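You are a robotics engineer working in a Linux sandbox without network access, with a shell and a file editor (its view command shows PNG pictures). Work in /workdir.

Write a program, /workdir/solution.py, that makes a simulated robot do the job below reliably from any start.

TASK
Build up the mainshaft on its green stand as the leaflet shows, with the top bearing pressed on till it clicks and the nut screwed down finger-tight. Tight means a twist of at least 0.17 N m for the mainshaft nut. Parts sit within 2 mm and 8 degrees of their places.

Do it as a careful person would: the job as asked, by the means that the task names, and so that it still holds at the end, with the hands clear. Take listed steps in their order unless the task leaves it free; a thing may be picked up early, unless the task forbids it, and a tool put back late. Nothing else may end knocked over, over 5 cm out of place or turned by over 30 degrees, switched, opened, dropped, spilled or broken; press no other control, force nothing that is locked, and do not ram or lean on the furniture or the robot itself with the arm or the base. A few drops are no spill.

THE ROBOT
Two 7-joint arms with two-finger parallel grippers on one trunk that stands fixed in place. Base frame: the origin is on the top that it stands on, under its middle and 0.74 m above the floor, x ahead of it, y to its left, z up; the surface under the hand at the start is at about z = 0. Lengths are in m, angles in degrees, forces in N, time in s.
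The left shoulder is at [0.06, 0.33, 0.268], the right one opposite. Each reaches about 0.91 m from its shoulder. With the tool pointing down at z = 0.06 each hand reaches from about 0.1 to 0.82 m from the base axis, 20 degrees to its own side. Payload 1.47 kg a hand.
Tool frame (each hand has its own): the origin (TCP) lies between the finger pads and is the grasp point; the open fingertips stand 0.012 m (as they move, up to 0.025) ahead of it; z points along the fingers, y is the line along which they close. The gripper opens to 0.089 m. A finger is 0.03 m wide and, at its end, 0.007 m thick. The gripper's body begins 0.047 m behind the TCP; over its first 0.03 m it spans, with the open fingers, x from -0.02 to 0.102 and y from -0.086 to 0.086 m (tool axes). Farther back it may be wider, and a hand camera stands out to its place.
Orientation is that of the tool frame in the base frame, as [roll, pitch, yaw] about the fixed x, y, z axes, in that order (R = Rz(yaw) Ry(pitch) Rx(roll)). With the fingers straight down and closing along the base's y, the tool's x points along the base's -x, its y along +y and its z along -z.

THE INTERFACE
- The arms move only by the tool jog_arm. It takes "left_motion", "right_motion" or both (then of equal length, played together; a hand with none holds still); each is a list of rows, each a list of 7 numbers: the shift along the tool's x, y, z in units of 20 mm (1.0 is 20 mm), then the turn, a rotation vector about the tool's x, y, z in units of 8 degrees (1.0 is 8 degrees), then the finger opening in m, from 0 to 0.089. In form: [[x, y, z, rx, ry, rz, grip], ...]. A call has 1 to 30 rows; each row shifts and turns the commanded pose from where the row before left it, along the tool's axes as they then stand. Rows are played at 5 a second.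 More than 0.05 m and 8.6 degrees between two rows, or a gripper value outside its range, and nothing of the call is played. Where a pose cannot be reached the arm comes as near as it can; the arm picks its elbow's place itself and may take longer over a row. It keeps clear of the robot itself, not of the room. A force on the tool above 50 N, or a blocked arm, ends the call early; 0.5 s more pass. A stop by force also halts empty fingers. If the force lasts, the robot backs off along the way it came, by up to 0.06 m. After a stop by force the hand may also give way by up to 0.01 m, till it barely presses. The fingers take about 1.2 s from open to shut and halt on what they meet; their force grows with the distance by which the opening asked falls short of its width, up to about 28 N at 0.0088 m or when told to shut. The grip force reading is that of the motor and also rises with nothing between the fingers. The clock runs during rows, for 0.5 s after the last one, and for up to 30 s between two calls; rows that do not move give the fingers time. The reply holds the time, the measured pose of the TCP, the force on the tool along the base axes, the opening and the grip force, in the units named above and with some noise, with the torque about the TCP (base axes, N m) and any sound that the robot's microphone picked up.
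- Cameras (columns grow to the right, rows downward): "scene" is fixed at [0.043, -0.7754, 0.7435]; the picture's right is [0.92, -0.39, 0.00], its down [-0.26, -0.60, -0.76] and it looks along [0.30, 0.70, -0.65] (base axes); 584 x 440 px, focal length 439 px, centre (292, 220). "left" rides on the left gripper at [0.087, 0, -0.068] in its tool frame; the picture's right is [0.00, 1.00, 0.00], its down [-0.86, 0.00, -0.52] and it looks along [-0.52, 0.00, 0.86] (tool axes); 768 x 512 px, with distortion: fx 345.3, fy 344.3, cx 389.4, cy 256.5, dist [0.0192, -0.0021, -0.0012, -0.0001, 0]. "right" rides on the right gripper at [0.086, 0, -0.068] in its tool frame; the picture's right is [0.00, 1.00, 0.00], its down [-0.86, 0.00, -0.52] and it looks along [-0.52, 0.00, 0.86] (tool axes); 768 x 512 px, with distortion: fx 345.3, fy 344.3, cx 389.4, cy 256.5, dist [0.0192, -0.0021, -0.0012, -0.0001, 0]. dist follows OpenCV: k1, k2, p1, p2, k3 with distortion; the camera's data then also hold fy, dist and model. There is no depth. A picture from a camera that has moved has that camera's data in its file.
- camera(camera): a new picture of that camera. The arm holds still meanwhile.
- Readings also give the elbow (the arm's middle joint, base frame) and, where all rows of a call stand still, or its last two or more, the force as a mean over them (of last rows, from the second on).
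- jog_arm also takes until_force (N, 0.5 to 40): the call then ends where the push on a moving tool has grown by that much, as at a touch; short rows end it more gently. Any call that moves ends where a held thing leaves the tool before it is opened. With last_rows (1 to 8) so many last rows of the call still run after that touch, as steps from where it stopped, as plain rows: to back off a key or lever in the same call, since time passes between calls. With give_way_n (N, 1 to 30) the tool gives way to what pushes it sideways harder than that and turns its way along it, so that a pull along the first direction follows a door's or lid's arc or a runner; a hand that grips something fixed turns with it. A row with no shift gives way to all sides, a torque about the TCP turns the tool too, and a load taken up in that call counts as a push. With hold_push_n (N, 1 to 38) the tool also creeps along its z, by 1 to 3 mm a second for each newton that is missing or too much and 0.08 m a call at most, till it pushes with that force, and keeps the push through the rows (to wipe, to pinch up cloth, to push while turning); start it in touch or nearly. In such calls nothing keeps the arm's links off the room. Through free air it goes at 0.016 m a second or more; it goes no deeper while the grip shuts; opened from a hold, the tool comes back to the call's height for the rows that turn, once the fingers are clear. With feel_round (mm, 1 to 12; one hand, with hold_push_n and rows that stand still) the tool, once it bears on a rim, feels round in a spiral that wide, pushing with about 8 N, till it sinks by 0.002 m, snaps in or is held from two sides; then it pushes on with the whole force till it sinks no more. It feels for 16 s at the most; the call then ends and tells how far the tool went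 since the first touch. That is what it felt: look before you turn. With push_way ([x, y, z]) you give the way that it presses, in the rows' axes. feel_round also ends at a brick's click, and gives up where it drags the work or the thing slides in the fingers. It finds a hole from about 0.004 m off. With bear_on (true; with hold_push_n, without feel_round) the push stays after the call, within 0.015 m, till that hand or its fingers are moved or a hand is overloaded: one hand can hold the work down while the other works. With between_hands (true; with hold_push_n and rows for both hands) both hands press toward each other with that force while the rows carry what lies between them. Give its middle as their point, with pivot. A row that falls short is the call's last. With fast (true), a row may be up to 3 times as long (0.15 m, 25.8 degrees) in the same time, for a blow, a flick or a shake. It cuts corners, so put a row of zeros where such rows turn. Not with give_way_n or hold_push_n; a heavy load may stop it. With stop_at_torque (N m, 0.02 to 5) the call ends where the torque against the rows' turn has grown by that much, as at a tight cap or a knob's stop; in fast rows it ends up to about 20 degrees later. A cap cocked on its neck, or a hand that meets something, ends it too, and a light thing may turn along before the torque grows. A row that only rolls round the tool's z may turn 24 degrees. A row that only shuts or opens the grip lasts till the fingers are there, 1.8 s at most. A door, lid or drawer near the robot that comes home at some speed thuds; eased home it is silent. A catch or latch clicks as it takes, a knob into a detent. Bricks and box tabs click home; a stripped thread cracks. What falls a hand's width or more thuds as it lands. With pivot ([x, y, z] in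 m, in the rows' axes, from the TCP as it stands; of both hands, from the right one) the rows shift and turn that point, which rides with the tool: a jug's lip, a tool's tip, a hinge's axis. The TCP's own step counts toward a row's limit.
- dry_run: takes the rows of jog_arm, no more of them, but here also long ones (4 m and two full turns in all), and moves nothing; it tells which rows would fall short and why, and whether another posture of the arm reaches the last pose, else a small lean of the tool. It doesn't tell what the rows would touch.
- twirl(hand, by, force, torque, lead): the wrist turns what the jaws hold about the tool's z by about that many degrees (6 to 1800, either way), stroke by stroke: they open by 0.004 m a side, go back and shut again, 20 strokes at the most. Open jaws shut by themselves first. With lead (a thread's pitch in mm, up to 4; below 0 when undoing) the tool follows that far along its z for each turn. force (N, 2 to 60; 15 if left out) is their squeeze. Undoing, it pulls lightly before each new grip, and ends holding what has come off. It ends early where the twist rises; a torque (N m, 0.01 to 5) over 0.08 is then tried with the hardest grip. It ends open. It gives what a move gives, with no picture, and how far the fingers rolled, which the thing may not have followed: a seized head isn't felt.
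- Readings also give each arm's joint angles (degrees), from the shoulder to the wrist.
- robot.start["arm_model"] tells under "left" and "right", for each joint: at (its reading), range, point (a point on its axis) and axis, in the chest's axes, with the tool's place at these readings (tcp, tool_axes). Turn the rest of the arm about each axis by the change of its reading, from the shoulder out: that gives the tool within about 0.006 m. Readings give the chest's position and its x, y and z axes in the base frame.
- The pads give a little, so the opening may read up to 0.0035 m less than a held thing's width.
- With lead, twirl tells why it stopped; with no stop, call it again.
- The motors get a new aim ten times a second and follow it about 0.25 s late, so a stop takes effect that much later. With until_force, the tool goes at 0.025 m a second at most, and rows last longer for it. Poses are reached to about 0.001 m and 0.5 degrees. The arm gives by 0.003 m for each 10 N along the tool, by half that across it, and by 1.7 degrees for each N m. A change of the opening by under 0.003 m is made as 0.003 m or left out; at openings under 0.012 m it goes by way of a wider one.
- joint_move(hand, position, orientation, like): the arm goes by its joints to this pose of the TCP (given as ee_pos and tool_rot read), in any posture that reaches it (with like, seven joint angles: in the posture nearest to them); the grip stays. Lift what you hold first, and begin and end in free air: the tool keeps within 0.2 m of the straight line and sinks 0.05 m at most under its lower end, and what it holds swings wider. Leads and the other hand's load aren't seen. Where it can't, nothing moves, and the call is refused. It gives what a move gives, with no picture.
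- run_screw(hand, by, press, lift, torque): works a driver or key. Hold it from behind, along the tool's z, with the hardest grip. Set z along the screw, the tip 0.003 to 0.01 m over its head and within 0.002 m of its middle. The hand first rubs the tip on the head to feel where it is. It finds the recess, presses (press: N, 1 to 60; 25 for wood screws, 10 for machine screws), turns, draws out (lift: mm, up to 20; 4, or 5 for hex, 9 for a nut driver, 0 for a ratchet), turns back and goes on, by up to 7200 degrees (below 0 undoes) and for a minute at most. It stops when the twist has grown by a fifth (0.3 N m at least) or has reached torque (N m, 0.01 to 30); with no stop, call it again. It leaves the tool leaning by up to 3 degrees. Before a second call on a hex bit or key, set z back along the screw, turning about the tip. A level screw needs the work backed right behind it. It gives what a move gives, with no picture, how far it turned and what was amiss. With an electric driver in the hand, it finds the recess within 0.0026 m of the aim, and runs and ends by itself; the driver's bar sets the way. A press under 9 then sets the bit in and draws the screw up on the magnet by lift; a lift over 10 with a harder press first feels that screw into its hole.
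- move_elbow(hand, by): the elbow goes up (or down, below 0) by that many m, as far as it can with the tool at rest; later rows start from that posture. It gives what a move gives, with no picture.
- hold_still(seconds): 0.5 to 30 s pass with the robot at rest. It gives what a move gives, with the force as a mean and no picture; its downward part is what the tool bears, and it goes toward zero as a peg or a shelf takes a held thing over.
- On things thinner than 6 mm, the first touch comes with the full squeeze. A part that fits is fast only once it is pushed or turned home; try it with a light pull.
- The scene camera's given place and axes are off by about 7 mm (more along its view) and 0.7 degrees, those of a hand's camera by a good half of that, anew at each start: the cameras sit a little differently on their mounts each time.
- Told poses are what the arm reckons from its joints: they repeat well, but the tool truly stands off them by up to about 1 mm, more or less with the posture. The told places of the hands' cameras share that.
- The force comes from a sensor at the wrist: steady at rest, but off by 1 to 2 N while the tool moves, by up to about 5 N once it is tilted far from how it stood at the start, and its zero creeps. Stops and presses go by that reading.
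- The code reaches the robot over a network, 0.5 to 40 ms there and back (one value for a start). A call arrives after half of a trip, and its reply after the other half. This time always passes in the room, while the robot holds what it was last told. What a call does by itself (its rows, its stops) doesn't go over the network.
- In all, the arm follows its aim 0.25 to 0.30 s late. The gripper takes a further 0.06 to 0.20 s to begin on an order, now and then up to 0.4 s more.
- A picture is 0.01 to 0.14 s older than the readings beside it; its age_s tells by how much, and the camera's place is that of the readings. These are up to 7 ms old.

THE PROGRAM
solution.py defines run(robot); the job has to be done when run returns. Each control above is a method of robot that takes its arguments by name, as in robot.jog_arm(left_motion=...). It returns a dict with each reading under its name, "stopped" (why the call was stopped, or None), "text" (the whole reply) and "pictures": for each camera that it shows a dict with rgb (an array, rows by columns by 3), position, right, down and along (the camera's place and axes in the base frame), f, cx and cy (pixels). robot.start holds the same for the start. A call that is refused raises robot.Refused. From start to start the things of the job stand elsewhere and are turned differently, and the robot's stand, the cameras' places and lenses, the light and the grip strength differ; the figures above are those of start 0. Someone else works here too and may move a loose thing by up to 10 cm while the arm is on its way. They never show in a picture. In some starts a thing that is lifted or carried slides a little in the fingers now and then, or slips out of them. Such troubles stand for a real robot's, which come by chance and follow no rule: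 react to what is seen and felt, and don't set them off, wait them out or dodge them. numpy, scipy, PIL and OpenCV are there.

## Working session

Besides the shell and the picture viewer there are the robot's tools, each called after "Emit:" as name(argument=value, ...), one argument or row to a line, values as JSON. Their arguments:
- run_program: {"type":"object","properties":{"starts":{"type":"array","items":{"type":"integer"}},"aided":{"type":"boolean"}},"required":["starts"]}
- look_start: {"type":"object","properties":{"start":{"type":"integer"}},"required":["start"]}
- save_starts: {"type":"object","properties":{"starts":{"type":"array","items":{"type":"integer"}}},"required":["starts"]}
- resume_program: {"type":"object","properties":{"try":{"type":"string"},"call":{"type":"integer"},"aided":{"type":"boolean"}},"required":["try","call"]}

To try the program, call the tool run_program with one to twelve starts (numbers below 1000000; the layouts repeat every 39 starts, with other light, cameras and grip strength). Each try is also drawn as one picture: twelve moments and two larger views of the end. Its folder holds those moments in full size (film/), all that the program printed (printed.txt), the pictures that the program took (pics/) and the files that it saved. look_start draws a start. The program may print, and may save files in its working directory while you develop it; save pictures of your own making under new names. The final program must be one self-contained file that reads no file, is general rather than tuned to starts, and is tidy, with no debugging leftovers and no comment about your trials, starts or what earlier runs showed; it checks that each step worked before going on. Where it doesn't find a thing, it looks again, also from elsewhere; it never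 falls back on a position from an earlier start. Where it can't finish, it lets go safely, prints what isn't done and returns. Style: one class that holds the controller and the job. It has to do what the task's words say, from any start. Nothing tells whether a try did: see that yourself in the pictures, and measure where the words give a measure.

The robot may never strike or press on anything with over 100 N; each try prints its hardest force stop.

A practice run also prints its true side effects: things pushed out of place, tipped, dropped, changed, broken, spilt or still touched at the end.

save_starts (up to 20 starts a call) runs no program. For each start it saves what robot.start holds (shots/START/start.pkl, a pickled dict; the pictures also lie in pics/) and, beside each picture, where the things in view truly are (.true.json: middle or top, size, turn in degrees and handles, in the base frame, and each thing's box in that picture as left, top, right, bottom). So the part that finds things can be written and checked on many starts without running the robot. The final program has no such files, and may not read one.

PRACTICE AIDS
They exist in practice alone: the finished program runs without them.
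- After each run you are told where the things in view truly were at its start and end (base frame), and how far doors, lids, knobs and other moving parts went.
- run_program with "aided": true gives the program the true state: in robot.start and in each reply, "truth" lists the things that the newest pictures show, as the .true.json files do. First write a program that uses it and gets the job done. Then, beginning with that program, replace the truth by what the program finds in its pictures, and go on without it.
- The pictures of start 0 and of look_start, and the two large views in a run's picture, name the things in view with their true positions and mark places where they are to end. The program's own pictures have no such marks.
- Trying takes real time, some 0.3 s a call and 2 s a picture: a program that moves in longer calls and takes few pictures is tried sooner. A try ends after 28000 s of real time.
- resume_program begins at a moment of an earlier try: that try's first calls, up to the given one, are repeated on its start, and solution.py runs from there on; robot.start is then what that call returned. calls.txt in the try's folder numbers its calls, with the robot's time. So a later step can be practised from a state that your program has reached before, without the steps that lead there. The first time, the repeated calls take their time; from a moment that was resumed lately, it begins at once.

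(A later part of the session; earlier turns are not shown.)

```bash
cd /workdir; cat src/a_head.py; cat /tmp/sv5.py; cat /tmp/sv4.py; cat /tmp/sv2.py; cat dev/mk.py; nproc
```

```text
"""Builds up the gearbox mainshaft on its stand with a two-armed robot."""
import heapq
from contextlib import suppress
from types import SimpleNamespace as Record

import cv2
import numpy as np
from scipy import ndimage
from scipy.linalg import block_diag
from scipy.optimize import least_squares
from scipy.spatial.transform import Rotation

HANDS = ("left", "right")
AHEAD, LEFT, UP = np.eye(3)
WIDE = 0.089

# The leaflet's steps, each with the height at which the part's underside comes to rest.
STEPS = (("copper", 0.054), ("needle", 0.058), ("red", 0.058), ("brass", 0.078), ("hub", 0.084),
         ("shift", 0.081), ("brass", 0.102), ("needle", 0.102), ("blue", 0.102), ("yellow", 0.128),
         ("spacer", 0.145), ("green", 0.157), ("bearing", 0.173), ("washer", 0.187), ("nut", 0.190))

# Width, height, and how far above its underside the fingertips take hold of a part.
KINDS = {
    "copper": Record(name="copper thrust ring", width=0.042, height=0.004, hold=-0.001),
    "needle": Record(name="needle bearing", width=0.031, height=0.026, hold=0.013),
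    "red": Record(name="red-ringed gear", width=0.057, height=0.026, hold=0.008),
    "brass": Record(name="brass synchro ring", width=0.050, height=0.006, hold=-0.001),
    "hub": Record(name="synchro hub", width=0.045, height=0.018, hold=0.007),
    "shift": Record(name="shift sleeve", width=0.060, height=0.024, hold=0.013),
    "blue": Record(name="blue-ringed gear", width=0.052, height=0.025, hold=0.014),
    "yellow": Record(name="yellow-ringed gear", width=0.047, height=0.017, hold=0.006),
    "spacer": Record(name="distance sleeve", width=0.034, height=0.012, hold=0.003),
    "green": Record(name="green-ringed gear", width=0.040, height=0.015, hold=0.004),
    "bearing": Record(name="mainshaft bearing", width=0.047, height=0.014, hold=0.003),
    "washer": Record(name="lock washer", width=0.031, height=0.003, hold=-0.001),
    "nut": Record(name="mainshaft nut", width=0.024, height=0.013, hold=0.003),
    "red upturned": Record(name="upturned red-ringed gear", width=0.057, height=0.026, hold=0.014),
    "blue upturned": Record(name="upturned blue-ringed gear", width=0.052, height=0.025, hold=0.007),
}
# Each kind's shape in mm: the rings that make it up (bore radius, outer radius, bottom, top), and the
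# circles that show as edges (radius, height, weight).
SHAPES = {
    "copper": (((13, 21, 0, 4),), ((20.4, 4, 1), (13.1, 4, 1), (20.6, 0.2, 0.8), (13.1, 0.2, 0.8))),
    "needle": (((13.2, 15.5, 0, 26),), ((15.3, 26, 1), (13.2, 26, 0.7), (15.3, 0, 1))),
    "red": (((15.9, 28.5, 0, 18), (15.9, 20, 18, 26)), ((15.9, 26, 1), (20, 26, 0.8), (23.4, 20, 0.8), (28.5, 0, 0.2))),
    "brass": (((20.3, 24.7, 0, 6),), ((20.3, 6, 1), (20.3, 0, 1), (24.7, 6, 0.5), (24.7, 0, 0.4))),
    "hub": (((13, 22.5, 0, 18),), ((22.5, 18, 1), (13.2, 18, 0.8), (22.5, 0, 0.8))),
    "shift": (((26.2, 29.9, 0, 24), (23, 27, 3, 21)),
              ((26.2, 24, 1), (23, 21, 1), (23, 3, 1), (29.7, 23, 0.7), (29.9, 16, 0.8), (29.9, 8, 0.8),
               (29.9, 0.5, 0.8))),
    "blue": (((15.8, 26, 6, 25),), ((22.6, 25, 1), (17.8, 25, 1), (15.8, 25, 0.7), (26, 6, 0.2))),
    "yellow": (((12.9, 23.3, 0, 17),), ((20.5, 17, 1), (15.4, 17, 1), (12.9, 17, 0.5), (23.3, 0, 0.2))),
    "spacer": (((13.2, 16.9, 0, 12),), ((13.4, 12, 1), (16.4, 12, 1), (16.8, 0.2, 0.6), (13.3, 0.2, 0.6))),
    "green": (((13, 20, 0, 15),), ((17.5, 15, 1), (13.9, 15, 1), (20, 0, 0.2))),
    "bearing": (((10.2, 23.4, 0, 14),),
                ((20, 14, 1), (13.6, 14, 1), (10.4, 14, 0.8), (22.8, 14, 0.7), (23.3, 0.3, 0.4))),
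    "washer": (((8.7, 15.4, 0, 3),), ((15.3, 2.5, 1), (8.8, 2.5, 1), (15.3, 0.5, 1), (8.8, 0.5, 1))),
    "nut": (((7.4, 11.9, 0, 13),), ((7.4, 13, 1), (11.9, 13, 1.5), (11.9, 0, 0.6))),
    "red upturned": (((15.9, 28.5, 8, 26),), ((15.8, 26, 1.5), (16.2, 0, 0.8), (26.5, 26, 0.3))),
    "blue upturned": (((15.8, 26, 0, 17), (15.8, 19.5, 17, 25)),
                      ((16, 25, 1), (19.4, 25, 1), (20.2, 19, 0.6), (25.1, 19, 0.4))),
    "tip": (((0, 8, 0, 20),), ((7.7, 20, 3),)),
}
# A circle on each kind's top (radius and height in mm), and its colour there beside the grey bench's:
# the logarithms of red and of blue over green, and the least and the most of the brightness.
FACES = {
    "copper": (17, 4, 0.48, -0.48, -1.3, 1), "needle": (14.2, 26, -0.02, 0.05, -3, -0.5),
    "red": (22, 20, 0.73, -0.05, -1.3, 1), "brass": (22, 6, 0.23, -0.73, -1.3, 1),
    "hub": (17.5, 18, -0.04, 0.08, -3, -0.3), "shift": (27.3, 24, 0, 0, -0.8, 1),
    "blue": (20.2, 25, -0.44, 0.52, -1.3, 1), "yellow": (17.5, 17, 0.16, -1.1, -1.3, 1),
    "spacer": (14.7, 12, 0, 0, -0.7, 1), "green": (15.5, 15, -0.7, -0.5, -1.3, 1),
    "bearing": (16.5, 14, 0, 0.02, -3, -0.3), "washer": (12, 3, -0.03, 0.07, -3, -0.5),
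    "nut": (10, 13, 0, 0, -0.7, 1),
    "red upturned": (22, 26, -0.02, 0.03, -1, 1), "blue upturned": (19, 25, 0, 0, -1, 1),
}
# The gears whose two sides differ, as they look upside down.
UPTURNED = {"red": "red upturned", "blue": "blue upturned"}
BLACK = ("needle", "hub", "washer")
SPLINED = ("hub", "yellow", "green")
# The rings that are too thin to stay on their edge.
TOPPLING = ("copper", "washer")
# Where a part's underside stops until it is pressed or screwed home.
CATCHES = {"bearing": 0.175, "nut": 0.1997}
NUT_PITCH = 1.5
NUT_TORQUE = 0.25
SHAFT_TOP = 0.208
SPLINE_TOP = 0.173
BOARD = 0.009
PEDESTAL = 0.008
WOOD = (0.13, -0.2)
NOTHING = (np.zeros((0, 3)), np.zeros(0))
EMPTY = Record(centre=np.array([0.0, 0.0, 0.02]), axis=-UP)
PALM = 0.047
LENS = np.array([0.087, 0.0, -0.068])
GAZE = np.array([[0.0, 1.0, 0.0], [-0.857, 0.0, -0.515], [-0.515, 0.0, 0.857]])
MOUNT_DOUBT = (0.004, 0.004, 0.008, 0.007, 0.007, 0.007)

# Balls that fill an arm: joint, axis and distance along it, axis and distance aside, radius.
NEAR_BALLS = ((1, 2, 0.0, 1, 0.0, 0.05), (1, 2, 0.0, 1, 0.045, 0.05), (1, 2, 0.0, 1, 0.085, 0.05),
              (1, 2, 0.07, 1, 0.08, 0.048), (1, 2, 0.115, 1, 0.04, 0.048), (1, 2, 0.15, 1, 0.0, 0.047),
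              (1, 2, 0.2, 1, 0.0, 0.046), (1, 2, 0.25, 1, 0.0, 0.046))
ELBOW_BALLS = ((3, 4, 0.0, 3, 0.0, 0.048), (3, 4, 0.0, 3, -0.045, 0.046), (3, 4, 0.0, 3, -0.085, 0.046),
               (4, 4, -0.3, 3, -0.07, 0.044), (4, 4, -0.26, 3, -0.03, 0.043), (4, 4, -0.22, 3, 0.0, 0.042))
FAR_BALLS = ((4, 4, -0.17, 5, 0.0, 0.04), (4, 4, -0.12, 5, -0.035, 0.032), (4, 4, -0.08, 5, -0.06, 0.03),
             (4, 4, -0.04, 5, -0.06, 0.032), (4, 4, 0.0, 5, -0.055, 0.04), (4, 4, 0.0, 5, 0.0, 0.043))
# Balls that fill the wrist, the gripper's body, its camera and its plug: place in the tool frame, radius.
BODY_BALLS = ((0, 0, -0.27, 0.041), (0, 0, -0.235, 0.041), (0, 0, -0.2, 0.041), (0, 0, -0.165, 0.041),
              (0, 0, -0.13, 0.039), (0, 0.02, -0.1, 0.032), (0, -0.02, -0.1, 0.032),
              (0, 0, -0.07, 0.023), (0, 0.03, -0.07, 0.023), (0, -0.03, -0.07, 0.023),
              (0.085, 0, -0.068, 0.021), (0.058, 0, -0.098, 0.014), (0, -0.047, -0.167, 0.014))
# Balls that fill the box on the gripper's back.
BOX_BALLS = tuple((-0.042, y, z, 0.018) for y in (-0.006, 0.006) for z in (-0.089, -0.105))
# Balls that fill a finger: x, y from its pad outward, z from its tip, radius.
FINGER_BALLS = ((0, 0.024, -0.06, 0.02), (0, 0.012, -0.04, 0.017),
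                (-0.009, 0.005, -0.02, 0.006), (0.009, 0.005, -0.02, 0.006),
                (-0.0115, 0.0035, -0.0035, 0.0035), (0, 0.0035, -0.0035, 0.0035),
                (0.0115, 0.0035, -0.0035, 0.0035))


class MainshaftBuilder:
    """The controller of both arms and the job that it does."""

    def __init__(self, robot):
        self.robot = robot
        self.state = robot.start
        self.arms = {hand: self.read_arm(hand) for hand in HANDS}
        self.failures = (RuntimeError, ValueError, IndexError, robot.Refused)
        self.random = np.random.default_rng(0)
        self.sounds = ""
        self.stand = None
        self.stack_top = 0.0
        self.free_ahead = 0.0
        self.views = []
        self.parts = []
        self.refuted = []
        self.first_look = None
        self.last_look = []
        self.boards = []
        self.clutter = np.zeros((0, 4))
        self.bare = np.zeros((0, 3))
        self.needed = [name for name, _ in STEPS]
        self.mishaps = 0
        self.surveyed = False
        self.on_the_shaft = False

import sys; sys.path.insert(0,'/tmp')
from sv3 import *
np.set_printoptions(suppress=True,precision=2,linewidth=200)
b=restored('063_start243',0); V=[Record(**v) for v in pickle.load(open('/tmp/views_243_13.pkl','rb'))]
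for h in HANDS:
    print(h,'rerun',b.arms[h].mount*1000,b.arms[h].grey)
    W=[v for v in V if v.hand==h]
    for v in W: v.eye,v.axes=v.told
    b.calibrate(h,W,6 if h=='right' else 0); print(h,'real ',b.arms[h].mount*1000,b.arms[h].grey,len(W),'marks',len(b.dbg[1]),'on ground',b.dbg[2].sum(),'level',b.dbg[3])
b.views=V; b.study(); print('; '.join('%s %.0f %.0f %.0f t%.0f %.2f'%(p.kind,*p.centre*1000,b.angle(p.axis,UP),p.score) for p in b.parts))
for g in b.guesses(V,np.array([0.191,-0.025,0.022]),['spacer']): print(g.centre*1000,g.score,g.raw)
sheet([cv2.resize(v.rgb,(384,256)) for v in V if v.hand=='left'],3)
import sys; sys.path.insert(0,'/tmp')
from sv3 import *
from multiprocessing import Pool
SETS={243:[(13,53),(624,663),(671,711),(720,758),(788,827),(872,912),(1089,1126),(1173,1206),(1218,1261),(1323,1364),(1368,1408)],245:[(8,70),(819,860),(865,905),(914,941)]}
def job(a):
    n,lo,hi,kind,true=a; true=np.array(true)
    b,V=real_views(f'062_start{n}',f'063_start{n}'); b.views=[view(b,e) for e in V if lo<=e[0]<=hi]
    pickle.dump([vars(v) for v in b.views],open(f'/tmp/views_{n}_{lo}.pkl','wb'))
    b.find_boards(); out='%d %d %s boards %s\n'%(n,lo,kind,[((x.centre*1000).round().tolist(),(x.half*1000).round().tolist()) for x in b.boards])
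    for h in (0.022,0.014):
        pl=b.round_places(b.bench_grid(0.002,h)); out+='   h%.3f %s\n'%(h,[(i,((p-true)[:2]*1000).round().tolist(),round(float(v),2)) for i,(p,v) in enumerate(pl) if np.linalg.norm((p-true)[:2])<0.02])
    P=b.best_patches(b.views,true,0.042,5); G=b.guesses(b.views,np.r_[true[:2],0.022],[kind])
    for g in G: out+='   guess %s tilt %.0f score %.2f %s ground %.3f'%((g.centre*1000).round(),b.angle(g.axis,UP),g.score,np.round(g.raw,2),b.ground_height(true[None])[0])
    g=G[0] if G else Record(kind=kind,centre=true,axis=UP,mark=AHEAD)
    return out+' patches %d'%len(P),[draw(b,g,p,130,R=345*0.035/np.linalg.norm(p.view.eye-true)) for p in P]+[np.zeros((130,130,3),np.uint8)]*(5-len(P))
if __name__=='__main__':
    cv2.setNumThreads(1)
    A=[(243,*s,'spacer',(0.191,-0.025,0.015)) for s in SETS[243][:6]]+[(243,*s,'nut',(0.458,-0.076,0.007)) for s in SETS[243][6:]]+[(245,*s,'nut',(0.479,0.292,0.012)) for s in SETS[245]]
    R=Pool(4).map(job,A); ims=[]
    for o,i in R: print(o); ims+=i
    sheet(ims,10)
import sys; sys.path.insert(0,'/workdir/dev')
from fits import *
def restored(run,k):
    L=pickle.load(open(f'/workdir/runs/{run}/log.pkl','rb')); n=int(run.split('start')[-1]); b=builder(n); d=L['surveys'][k]
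    b.views=[Record(**v) for v in d['views']]; b.stand=d['stand']; b.needed=list(d['needed']); b.stack_top=d['stack_top']
    for h,a in d['arms'].items(): vars(b.arms[h]).update(a)
    return b
if __name__=='__main__':
  ims=[];labs=[]
  for run,true in (('063_start243',(0.458,-0.076,0.007)),('063_start245',(0.479,0.292,0.012))):
    for k in (0,1):
        b=restored(run,k); b.find_boards(); true=np.array(true)
        pl=b.round_places(b.bench_grid(0.002,0.022))
        near=[(i,(p*1000).round(),round(v,2)) for i,(p,v) in enumerate(pl) if np.linalg.norm((p-true)[:2])<0.02]
        print(run,k,len(pl),'places; near',near,'votes',[round(v,2) for p,v in pl[:30]])
        P=b.best_patches(b.views,true,0.042,5)
        for g in b.guesses(b.views,np.r_[true[:2],0.022],['nut']): print('   guess',(g.centre*1000).round(),'tilt %.0f score %.2f'%(b.angle(g.axis,UP),g.score),np.round(g.raw,2),'astray',b.astray(g.centre))
        for i in range(6):
            if i<len(P): ims.append(draw(b,g,P[i],200,R=345*0.035/np.linalg.norm(P[i].view.eye-true))); labs.append('%s %d d%.2f'%(run[-3:],k,np.linalg.norm(P[i].view.eye-true)))
            else: ims.append(np.zeros((200,200,3),np.uint8)); labs.append('')
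  sheet(ims,6,labels=labs)
import sys,os,re
src=''.join(open(f'/workdir/src/{f}').read() for f in sorted(os.listdir('/workdir/src')) if f.endswith('.py'))
if sys.argv[1]=='final':
    src=''.join(l for l in src.splitlines(True) if '# DEBUG' not in l)
else:
    src=src.replace('\ndef run(robot)','\ndef plain_run(robot)')+open(f'/workdir/dev/{sys.argv[1]}.py').read()
compile(src,'solution.py','exec')
open('/workdir/solution.py','w').write(src); print(len(src.splitlines()),'lines')
2
```

```bash
cd /workdir; cat src/b_motion.py; cat src/d_grasp.py
```

```text
    # ------------------------------------------------------------------ geometry

    @staticmethod
    def unit(vector):
        return vector / np.maximum(np.linalg.norm(vector, axis=-1, keepdims=True), 1e-12)

    @staticmethod
    def turn(axis, degrees):
        return Rotation.from_rotvec(np.radians(degrees) * np.asarray(axis, float)).as_matrix()

    @staticmethod
    def angle(a, b):
        """Degrees between two unit vectors."""
        return float(np.degrees(np.arccos(np.clip(a @ b, -1, 1))))

    @classmethod
    def swing(cls, a, b):
        """The smallest rotation that takes the unit vector a to b."""
        about = np.cross(a, b)
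        if np.linalg.norm(about) < 1e-9:
            about = np.cross(a, (0.8, 0.6, 0.0))
        return cls.turn(cls.unit(about), cls.angle(a, b))

    @classmethod
    def down(cls, yaw, pitch=0.0):
        """Tool axes with the fingers down; the camera looks toward yaw, and pitch lowers it."""
        return cls.turn(UP, yaw) @ cls.turn((0, 1, 0), -pitch) @ np.diag([-1.0, 1.0, -1.0])

    @staticmethod
    def tip_reach(opening):
        """How far the fingertips stand ahead of the TCP at this opening."""
        return float(np.sqrt(0.055 ** 2 - (opening / 2 - 0.009) ** 2)) - 0.030

    # ---------------------------------------------------------------- kinematics

    def read_arm(self, hand):
        model = self.state["arm_model"][hand]
        chest = np.array(self.state["chest position"])
        return Record(at=np.array(model["at"]), range=np.array(model["range"]),
                      point=np.array(model["point"]) + chest, axis=self.unit(np.array(model["axis"])),
                      tcp=np.array(model["tcp"]) + chest,
                      axes=Rotation.from_matrix(np.array(model["tool_axes"]).T).as_matrix(),
                      side=1 if hand == "right" else -1, aim=self.pose(hand), opening=WIDE,
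                      held=None, way_out=None, mount=np.zeros(6), grey=None,
                      over_shaft=False, watch=None, tip=None, shaft=None)

    def pose(self, hand):
        return (np.array(self.state[hand + "_ee_pos"]),
                Rotation.from_euler("xyz", self.state[hand + "_tool_rot"], degrees=True).as_matrix())

    def joints(self, hand):
        return np.array(self.state[hand + "_joint angles"])

    def chain(self, hand, q):
        """Joint points, joint axes, TCP and tool axes for each posture in q."""
        arm, q = self.arms[hand], np.atleast_2d(q)
        rot, shift = np.broadcast_to(np.eye(3), (len(q), 3, 3)), np.zeros((len(q), 3))
        points, axes = np.empty((2, len(q), 7, 3))
        for i in range(7):
            points[:, i], axes[:, i] = rot @ arm.point[i] + shift, rot @ arm.axis[i]
            rot = rot @ Rotation.from_rotvec(np.outer(np.radians(q[:, i] - arm.at[i]), arm.axis[i])).as_matrix()
            shift = points[:, i] - rot @ arm.point[i]
        return points, axes, rot @ arm.tcp + shift, rot @ arm.axes

    def solve(self, hand, place, axes, seeds, keep_elbow=False, rounds=30):
        """Postures near the seeds that reach the poses, and which of them are valid."""
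        q = np.array(np.atleast_2d(seeds), float)
        for _ in range(rounds):
            points, about, tcp, rot = self.chain(hand, q)
            twist = Rotation.from_matrix(axes @ rot.transpose(0, 2, 1)).as_rotvec()
            error = np.hstack([place - tcp, 0.3 * twist])
            jac = np.concatenate([np.cross(about, tcp[:, None] - points), 0.3 * about], axis=2)
            if keep_elbow:
                jac[:, 2] = 0
            gram = jac.transpose(0, 2, 1) @ jac + 1e-4 * np.eye(6)
            step = np.degrees(jac @ np.linalg.solve(gram, error[..., None]))[..., 0]
            q += step / np.maximum(1, np.abs(step).max(axis=1, keepdims=True) / 30)
        if keep_elbow:
            q[:, ::2] = (q[:, ::2] + 180) % 360 - 180
        limits = self.arms[hand].range
        inside = ((q > limits[:, 0] + 3) & (q < limits[:, 1] - 3)).all(axis=1)
        return q, inside & (np.linalg.norm(error, axis=1) < 3e-4)

    def postures(self, hand, places, axes, swivels=(0,), wrists=(0,)):
        """Postures that reach the given poses, with the index of the pose that each reaches."""
        arm = self.arms[hand]
        places, axes = np.atleast_2d(places), np.reshape(axes, (-1, 3, 3))
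        way = places - 0.2 * axes[:, :, 2] - arm.point[0]
        bearing = arm.side * np.degrees(np.arctan2(way[:, 1], way[:, 0]))
        seeds = np.array([[b - swivel, -10, swivel, 130, wrist, 50 if abs(wrist) < 120 else -30, 0]
                          for b in bearing for swivel in swivels for wrist in wrists])
        index = np.repeat(np.arange(len(places)), len(swivels) * len(wrists))
        q, valid = self.solve(hand, places[index], axes[index], seeds, keep_elbow=True)
        return q[valid], index[valid]

    # ----------------------------------------------------------------- clearance

    def hand_balls(self, hand, places, axes, opening, with_load=True):
        """Middles and radii of the balls that fill the hand at each of these poses."""
        reach = self.tip_reach(opening)
        balls = list(BODY_BALLS + BOX_BALLS) + [(x, side * (y + opening / 2), z + reach, radius)
                                                for x, y, z, radius in FINGER_BALLS for side in (-1, 1)]
        load = self.arms[hand].held
        if load is not None and with_load:
            kind = KINDS[load.kind]
            balls.append((*load.centre, np.hypot(kind.width, kind.height) / 2))
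        balls = np.array(balls)
        return places[:, None] + balls[:, :3] @ axes.transpose(0, 2, 1), balls[:, 3]

    def link_balls(self, hand, points, about, table):
        joint, first, along, second, aside, radius = np.array(table).T
        offset = along[:, None] * about[:, first.astype(int)] + aside[:, None] * about[:, second.astype(int)]
        return points[:, joint.astype(int)] + self.arms[hand].side * offset, radius

    @staticmethod
    def post_distance(points, posts):
        """Distance of points from the nearest upright cylinder (x, y, radius, top)."""
        if not len(posts):
            return np.full(points.shape[:-1], 1.0)
        aside = np.hypot(points[..., :1] - posts[:, 0], points[..., 1:2] - posts[:, 1]) - posts[:, 2]
        above = points[..., 2:] - posts[:, 3]
        outside = np.hypot(np.maximum(aside, 0), np.maximum(above, 0))
        return (outside + np.minimum(np.maximum(aside, above), 0)).min(axis=-1)

    def body_posts(self):
        """The robot's own columns as upright cylinders."""
        posts = [(0, 0, 0.05, 0.06), (0.03, 0, 0.038, 0.105), (-0.025, 0, 0.038, 0.105), (-0.08, 0, 0.038, 0.105)]
        for arm in self.arms.values():
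            x, y = arm.point[0, :2]
            posts += [(x, y, 0.047, 0.27), (x, y, 0.063, 0.011), (x - 0.065, y, 0.028, 0.05)]
        return np.array(posts)

    def stand_posts(self):
        """The stand with all that is on it as upright cylinders; till it is found, all places where it may be."""
        if self.stand is None:
            return np.array([(0.3, -0.1, 0.5, SHAFT_TOP)])
        x, y = self.stand
        bolts = [(x + a, y + b, 0.008, 0.017) for a in (-0.037, 0.037) for b in (-0.037, 0.037)]
        return np.array([(x, y, 0.0125, SHAFT_TOP), (x, y, 0.027, 0.032), (x, y, 0.022, 0.054),
                         (x, y, 0.03, min(self.stack_top, 0.127)), (x, y, 0.024, self.stack_top),
                         (x - 0.03, y, 0.007, 0.027), *bolts])

    def part_posts(self, without=None):
        posts = []
        for part in self.parts:
            if part is not without:
                kind, lean = KINDS[part.kind], np.hypot(*part.axis[:2])
                top = part.centre[2] + (kind.height * abs(part.axis[2]) + kind.width * lean) / 2
                posts.append((*part.centre[:2], (kind.width + kind.height * lean * 0.6) / 2, top))
        return np.array(posts).reshape(-1, 4)

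    def side_wall(self):
        """How far to the left the bench is free of the wall at its end."""
        return 0.65 if self.stand is None else max(0.65, self.stand[1] + 1.03)

    def body_distance(self, points):
        """Distance of points from the robot's columns and its mast."""
        offset, mast = points - (-0.005, 0, 0.1), self.unit(np.array([-0.2, 0, 0.9]))
        from_mast = np.linalg.norm(offset - np.maximum(offset @ mast, 0)[..., None] * mast, axis=-1) - 0.025
        return np.minimum(self.post_distance(points, self.body_posts()), from_mast)

    def room_distance(self, points):
        """Distance of points from the fixed things: the robot's body, the stand, the leaflets and the walls."""
        nearest = 0.19 + (self.stand[0] if self.stand is not None else 0.23)
        front = np.clip(self.free_ahead, nearest, nearest + np.where(points[..., 2] < 0.05, 0.2, 0.07))
        from_leaflet = np.maximum(0.8 * (front - points[..., 0]) + 0.6 * points[..., 2], points[..., 2] - 0.275)
        from_wall = np.minimum(0.7 - points[..., 0], self.side_wall() - points[..., 1])
        from_stand = self.post_distance(points, self.stand_posts())
        return np.min([self.body_distance(points), from_stand, from_leaflet, from_wall], axis=0)

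    def clearance(self, hand, q, opening=None, floor=None):
        """The least gap between the arm in each posture and the robot and the room.

        Without a floor, the other arm is taken as parked and the hand is only held against the robot.
        """
        points, about, tcp, axes = self.chain(hand, q)
        opening = self.arms[hand].opening if opening is None else opening
        near, near_r = self.link_balls(hand, points, about, NEAR_BALLS)
        elbow, elbow_r = self.link_balls(hand, points, about, ELBOW_BALLS)
        far, far_r = self.link_balls(hand, points, about, FAR_BALLS)
        grip, grip_r = self.hand_balls(hand, tcp, axes, opening, with_load=floor is not None)
        outer, outer_r = np.concatenate([far, grip], axis=1), np.r_[far_r, grip_r]
        moving, moving_r = np.concatenate([near[:, 5:], elbow, outer], axis=1), np.r_[near_r[5:], elbow_r, outer_r]
        other = HANDS[hand == "left"]
        points, about, tcp, axes = self.chain(other, self.rest(other) if floor is None else self.joints(other))
        links, links_r = self.link_balls(other, points, about, NEAR_BALLS + ELBOW_BALLS + FAR_BALLS)
        fist, fist_r = self.hand_balls(other, tcp, axes, WIDE)

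        def gap(a, a_radius, b, b_radius):
            square = (a * a).sum(-1)[:, :, None] + (b * b).sum(-1)[:, None] - 2 * a @ b.transpose(0, 2, 1)
            return (np.sqrt(np.maximum(square, 0)) - a_radius[:, None] - b_radius).min(axis=(1, 2))

        gaps = [gap(outer, outer_r, near, near_r),
                gap(grip[:, 5:], grip_r[5:], far[:, :3], far_r[:3]),
                gap(moving, moving_r, np.concatenate([links, fist], axis=1), np.r_[links_r, fist_r]) - 0.025,
                (self.room_distance(moving) - moving_r)[:, :-len(grip_r) + 5 if floor is None else None].min(axis=1),
                (elbow[..., 2] - elbow_r).min(axis=1) - 0.25, (far[..., 2] - far_r).min(axis=1) - 0.08]
        if floor is not None:
            gaps.append((grip[..., 2] - grip_r).min(axis=1) - floor)
            gaps.append((self.post_distance(grip, self.clutter) - grip_r).min(axis=1))
        return np.min(gaps, axis=0)

    # -------------------------------------------------------------------- motion

    def note(self, reply):
        self.state = reply
        self.sounds += "".join(line for line in reply["text"].splitlines() if line.startswith("heard"))
        return reply

    def rows(self, hand, place, axes, opening, stride):
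        """Rows that lead straight from the commanded pose to this one."""
        start, rot = self.arms[hand].aim
        twist = Rotation.from_matrix(rot.T @ axes).as_rotvec()
        count = max(1, int(np.ceil(max(np.linalg.norm(place - start) / stride,
                                       np.degrees(np.linalg.norm(twist)) / 8))))
        rows = []
        for _ in range(count):
            rows.append([*map(float, rot.T @ (place - start) / count / 0.02),
                         *map(float, np.degrees(twist) / count / 8), float(opening)])
            rot = rot @ Rotation.from_rotvec(twist / count).as_matrix()
        return rows

    def can_follow(self, hand, rows):
        return not self.robot.dry_run(**{hand + "_motion": rows[:30]}).get(hand + " hand would fall short")

    def move(self, hand, place=None, axes=None, opening=None, stride=0.04, **options):
        """Moves the tool along a straight line; tells whether it got there without a stop."""
        arm = self.arms[hand]
        place = arm.aim[0] if place is None else np.asarray(place, float)
        axes = arm.aim[1] if axes is None else axes
        arm.opening = arm.opening if opening is None else float(np.clip(opening, 0, WIDE))
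        rows = self.rows(hand, place, axes, arm.opening, stride)
        for first in range(0, len(rows), 30):
            if self.note(self.robot.jog_arm(**{hand + "_motion": rows[first:first + 30]}, **options))["stopped"]:
                arm.aim = self.pose(hand)
                return False
        arm.aim = (place, axes)
        return np.linalg.norm(self.pose(hand)[0] - place) < 0.004

    def move_exactly(self, hand, place, axes=None):
        """Moves there, then works off the sideways error that the joints' play leaves."""
        arm = self.arms[hand]
        if not self.move(hand, place, axes, stride=0.02):
            return False
        for _ in range(5):
            error = (place - self.pose(hand)[0]) * (1, 1, 0)
            if np.linalg.norm(error) < 0.00035:
                break
            arm.aim = (place - 0.7 * error, arm.aim[1])
            self.move(hand, place)
        return True

    def push(self, hand, force, rows, **options):
        """Pushes with this force for so many rows, and takes the place that the tool gets to as its aim."""
        arm = self.arms[hand]
        motion = {hand + "_motion": [[0, 0, 0, 0, 0, 0, arm.opening]] * rows}
        self.note(self.robot.jog_arm(**motion, hold_push_n=force, **options))
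        arm.aim = (self.pose(hand)[0], arm.aim[1])

    def free_way(self, hand, a, b, margin):
        """Whether the joints can go straight from a to b, with the tool near its straight line."""
        share = np.linspace(0, 1, int(np.abs(b - a).max() / 3) + 3)[:, None]
        q = a + share * (b - a)
        tcp = self.chain(hand, q)[2]
        if (np.linalg.norm(tcp - tcp[0] - share * (tcp[-1] - tcp[0]), axis=1).max() > 0.15
                or tcp[:, 2].min() < min(tcp[0, 2], tcp[-1, 2]) - 0.025):
            return False
        gap = self.clearance(hand, q, floor=0.03)
        from_ends = 0.1 * np.minimum(np.linalg.norm(tcp - tcp[0], axis=1), np.linalg.norm(tcp - tcp[-1], axis=1))
        return bool((gap >= np.minimum(margin, min(gap[0], gap[-1]) - 0.002 + from_ends)).all())

    def route(self, hand, goal, margin=0.03):
        """Postures that lead from the present one to the goal through free air, or None."""
        start, limits = self.joints(hand), self.arms[hand].range
        if self.free_way(hand, start, goal, margin):
            return [goal]
        for count, spread in ((200, (10, 15, 0, 15, 0, 0, 0)), (400, (25, 25, 0, 25, 0, 8, 30)), (500, (25,) * 7)):
            aside = self.random.normal(0, spread, (count, 7))
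            aside[:, 5] -= aside[:, 1] + aside[:, 3]
            vias = start + self.random.choice(np.linspace(0, 1, 5), (count, 1)) * (goal - start) + aside
            vias = np.clip(vias, limits[:, 0] + 5, limits[:, 1] - 5)
            vias = vias[self.clearance(hand, vias, floor=0.1) > margin + 0.01][:count // 4]
            nodes = np.vstack([start, goal, vias])
            cost = np.linalg.norm((nodes[:, None] - nodes) * (1, 1, 1, 1, 0.7, 0.7, 0.4), axis=2) + 15
            queue, reached = [(0.0, 0.0, (0,))], set()
            for _ in range(4 * count):
                if not queue:
                    break
                _, spent, path = heapq.heappop(queue)
                last = path[-1]
                if last in reached or (last and not self.free_way(hand, nodes[path[-2]], nodes[last], margin)):
                    continue
                if last == 1:
                    return list(nodes[list(path[1:])])
                reached.add(last)
                for i in set(range(len(nodes))) - reached:
                    heapq.heappush(queue, (spent + cost[last, i] + (i != 1) * cost[i, 1],
                                           spent + cost[last, i], path + (i,)))
        return None

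    def swing_to(self, hand, q):
        """Moves by the joints to a posture, or else by jogs along the same way; tells whether it got there."""
        _, _, places, axes = self.chain(hand, np.linspace(self.joints(hand), q, 7)[1:])
        try:
            self.note(self.robot.joint_move(
                hand=hand, position=places[-1].tolist(), like=q.tolist(),
                orientation=Rotation.from_matrix(axes[-1]).as_euler("xyz", degrees=True).tolist()))
            self.arms[hand].aim = self.pose(hand) if self.state["stopped"] else (places[-1], axes[-1])
        except self.robot.Refused:
            print("refused", hand, self.joints(hand), q.round())  # DEBUG
            for pose in zip(places, axes):
                if not self.move(hand, *pose):
                    break
            print("jogged", self.joints(hand), self.state["stopped"])  # DEBUG
        return not self.state["stopped"] and np.abs(self.joints(hand) - q).max() < 20

    def stands_like(self, hand, q):
        """Whether the arm's joints and its tool are where this posture has them, whatever their angles."""
        points, _, tcp, axes = self.chain(hand, [self.joints(hand), q])
        return all(np.ptp(pair, axis=0).max() < most for pair, most in ((points, 0.05), (tcp, 0.004), (axes, 0.03)))

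    def travel(self, hand, goal):
        """Takes the arm to a posture through free air; tells whether it got there."""
        for _ in range(4):
            way = self.route(hand, goal)
            if way is None:
                return False
            if all(self.swing_to(hand, q) for q in way) or self.stands_like(hand, goal):
                return True
            print("off posture", hand, self.joints(hand), goal.round())  # DEBUG
            if self.state["stopped"]:
                break
        return False

    def rest(self, hand):
        """The posture in which an arm is folded away on its own side, short of the wall."""
        room = (self.side_wall() - 0.15 - self.arms[hand].point[0, 1]) / 0.35
        first = -np.degrees(np.arcsin(room)) if hand == "left" and room < 1 else -100
        return np.array([first, -25, 0, 135, 0, 70, np.clip(self.joints(hand)[6], -90, 90)])

    def parked(self, hand):
        return np.abs(self.joints(hand) - self.rest(hand))[:6].max() < 12

    def park(self, hand):
        return self.parked(hand) or self.travel(hand, self.rest(hand))

    # ------------------------------------------------------------ choosing grasps

    def ground_height(self, points, margin=0.004):
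        """Height of the bench, of a board or of the stand's plate under these points or just beside them."""
        slabs = self.boards + ([Record(centre=self.stand, yaw=0.0, half=0.05)] if self.stand is not None else [])
        height = np.zeros(points.shape[:-1])
        for slab in slabs:
            local = (points[..., :2] - slab.centre) @ self.turn(UP, slab.yaw)[:2, :2]
            height[(np.abs(local) < slab.half + margin).all(axis=-1)] = BOARD + 0.001 * (slab.centre is self.stand)
        return height

    def grasp_pose(self, part, yaw, pitch, spare):
        """The tool pose whose fingers close across the part, or None where the ground is in their way.

        Where a board's edge leaves too little room, they take it nearer to their lower corners.
        """
        kind = KINDS[part.kind]
        if self.lies(part):
            bearing = np.degrees(np.arctan2(part.axis[1], part.axis[0]))
            upright, period, point, most = np.eye(3), 180, part.centre - 0.008 * UP, 0.012
            cost = 0.8 if pitch < -30 else 2.5 - pitch / 50
        else:
            axis = part.axis * np.sign(part.axis[2])
            upright, point = self.swing(UP, axis), part.centre + (kind.hold - kind.height / 2) * axis
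            flat = upright.T @ part.mark
            bearing, period = (np.degrees(np.arctan2(flat[1], flat[0])) + 90, 60) if part.kind == "nut" else (yaw, 1)
            most, cost = 0.6 * (kind.height - kind.hold) + 0.0003, abs(pitch) / 60
        yaw = bearing + period * round((yaw - bearing) / period)
        axes, reach, poses = upright @ self.down(yaw, pitch), self.tip_reach(kind.width), []
        tips = np.array([(x, side * (kind.width / 2 + y), reach) for x in np.linspace(-0.015, 0.015, 7)
                         for y in (0.002, 0.005 + spare / 2) for side in (-1, 1)]) @ axes.T
        for shift, margin, gap, extra in ((np.clip(pitch * 0.0004, -0.007, 0.007), 0.004, 0.001, 0),
                                          (0.012 * np.sign(pitch), 0.001, 0.0003, 1.2 if self.thin(part) else 2)):
            place = point - axes @ (shift, 0, reach)
            lift = max(0.0, (self.ground_height(place + tips, margin) + gap - (place + tips)[:, 2]).max())
            if lift < most:
                poses.append(Record(place=place + lift * UP, axes=axes, yaw=yaw, pitch=pitch, spare=spare,
                                    cost=cost + extra + 250 * lift))
        return min(poses, key=lambda pose: pose.cost, default=None)

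    def reach_plans(self, hand, poses, opening, part=None, swivels=(0,), wrists=(0,), back=0.08, ahead=0.003,
                    way=None):
        """Ways for this hand to come straight in to one of these poses, the best first."""
        if not poses:
            return []
        places, axes = np.array([p.place for p in poses]), np.array([p.axes for p in poses])
        ways = self.unit(UP - axes[:, :, 2]) if way is None else np.tile(way, (len(poses), 1))
        near, soft, own = np.full((3, len(poses)), 1.0)
        box = slice(len(BODY_BALLS), len(BODY_BALLS + BOX_BALLS))
        for distance in (0, 0.015, 0.04, back / 2, back) + (-ahead / 2, -ahead) * bool(ahead > 0.09):
            balls, radii = self.hand_balls(hand, places + distance * ways, axes, opening, with_load=False)
            gaps = np.minimum(self.room_distance(balls), self.post_distance(balls, self.part_posts(part))) - radii
            bulk = radii > 0.01
            gaps[:, bulk] = np.minimum(gaps[:, bulk], balls[:, bulk, 2] - radii[bulk] - BOARD)
            if distance < 0 or (way is not None and part is not None):
                gaps[:, box.stop:] = 1
            near = np.minimum(near, gaps.min(axis=1))
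            soft = np.minimum(soft, (self.post_distance(balls, self.clutter) - radii).min(axis=1))
            own = np.minimum(own, np.delete(self.body_distance(balls) - radii, box, axis=1).min(axis=1))
        kept = np.flatnonzero(near > 0.002)
        if not len(kept):
            return []
        q, index = self.postures(hand, places[kept], axes[kept], swivels, wrists)
        index = kept[index]
        hover, gap = q, np.full(len(q), 1.0)
        for distance in np.linspace(-ahead, back, 4):
            if not len(q):
                return []
            hover, valid = self.solve(hand, places[index] + distance * ways[index], axes[index], hover, rounds=6)
            gap = np.minimum(gap, self.clearance(hand, hover, opening))
            valid &= gap > 0.003
            q, hover, gap, index = q[valid], hover[valid], gap[valid], index[valid]
        plans = []
        for posture, above, room, i in zip(q, hover, gap, index):
            cost = (poses[i].cost + 2 * np.exp(-near[i] / 0.004) + 3 * np.exp(-room / 0.012)
                    + 60 * np.clip(0.01 - soft[i], 0, 0.03) + 150 * max(0.022 - own[i], 0) + max(posture[1], 0) / 100
                    + abs(posture[2]) / 80 + abs(posture[4]) / 200 + abs(posture[6]) / 1000
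                    + np.maximum(np.abs(posture[[3, 4, 6]]) - (168, 100, 140), 0).sum() / 30)
            plans.append(Record(**{**vars(poses[i]), "cost": cost}, hand=hand, hover=above, way=ways[i], back=back,
                                opening=opening))
        return sorted(plans, key=lambda plan: plan.cost)

    def grasp_plans(self, part):
        """Ways to take a part, the best first; awkward ones are only sought where plain ones fail."""
        width = KINDS[part.kind].width
        pitches = (-50, -42, -58) if self.lies(part) else (0, 8, 15, -15, -28, -40, -55)
        awkward = (0, 15, -15) if self.lies(part) else (-48, -62, -70, 25, 35)
        self.free_ahead = part.centre[0] + width / 2 + 0.018
        plans = []
        for some, swivels, wrists, spare, good in (
                (pitches[:1], (0,), (0,), 0.018, 0.6), (pitches[1:], (0,), (0, -70, 70), 0.018, 1.8),
                (pitches + awkward, (-30, 30, -60, 60), (0, -90, 90), 0.018, 2.8),
                (pitches + awkward, (0, -45, 45), (0,), 0.007, 0)):
            poses = [self.grasp_pose(part, yaw, pitch, spare) for yaw in range(0, 360, 15) for pitch in some]
            poses = list({(round(pose.yaw) % 360, pose.pitch): pose for pose in poses if pose}.values())
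            for hand, arm in self.arms.items():
                if arm.grey is not None and np.linalg.norm((part.centre - arm.point[0])[:2]) < 0.8:
                    for plan in self.reach_plans(hand, poses, width + spare, part, swivels, wrists):
                        plan.cost += (0.3 * (plan.pitch != 0) + 0.5 * (not arm.over_shaft) + 1.0 * (spare < 0.01)
                                      + self.random.uniform(0, self.mishaps))
                        plans.append(plan)
            plans.sort(key=lambda plan: plan.cost)
            if plans and plans[0].cost < good:
                break
        return plans

    def level_poses(self, held, middle, yaws):
        """Tool poses that hold the part level with its middle at this point."""
        poses = []
        for yaw in yaws:
            axes = self.swing(self.down(yaw) @ held.axis, UP) @ self.down(yaw)
            poses.append(Record(place=middle - axes @ held.centre, axes=axes, cost=0.0))
        return poses

    def shaft_plans(self, hand, held, low):
        """Ways to lower a held part onto the shaft, down to this height of its middle."""
        arm = self.arms[hand]
        poses = self.level_poses(held, np.r_[arm.shaft, SHAFT_TOP + 0.004], range(0, 360, 20))
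        for swivels in ((0,), (-30, 30, -60, 60)):
            plans = self.reach_plans(hand, poses, 0.05, swivels=swivels, back=0.05, ahead=SHAFT_TOP - low, way=UP)
            if plans:
                break
        for plan in plans:
            plan.cost += max(abs(plan.hover[6]) - 60, 0) / 50 + np.abs(plan.hover - self.joints(hand)).max() / 300
        return sorted(plans, key=lambda plan: plan.cost)
```

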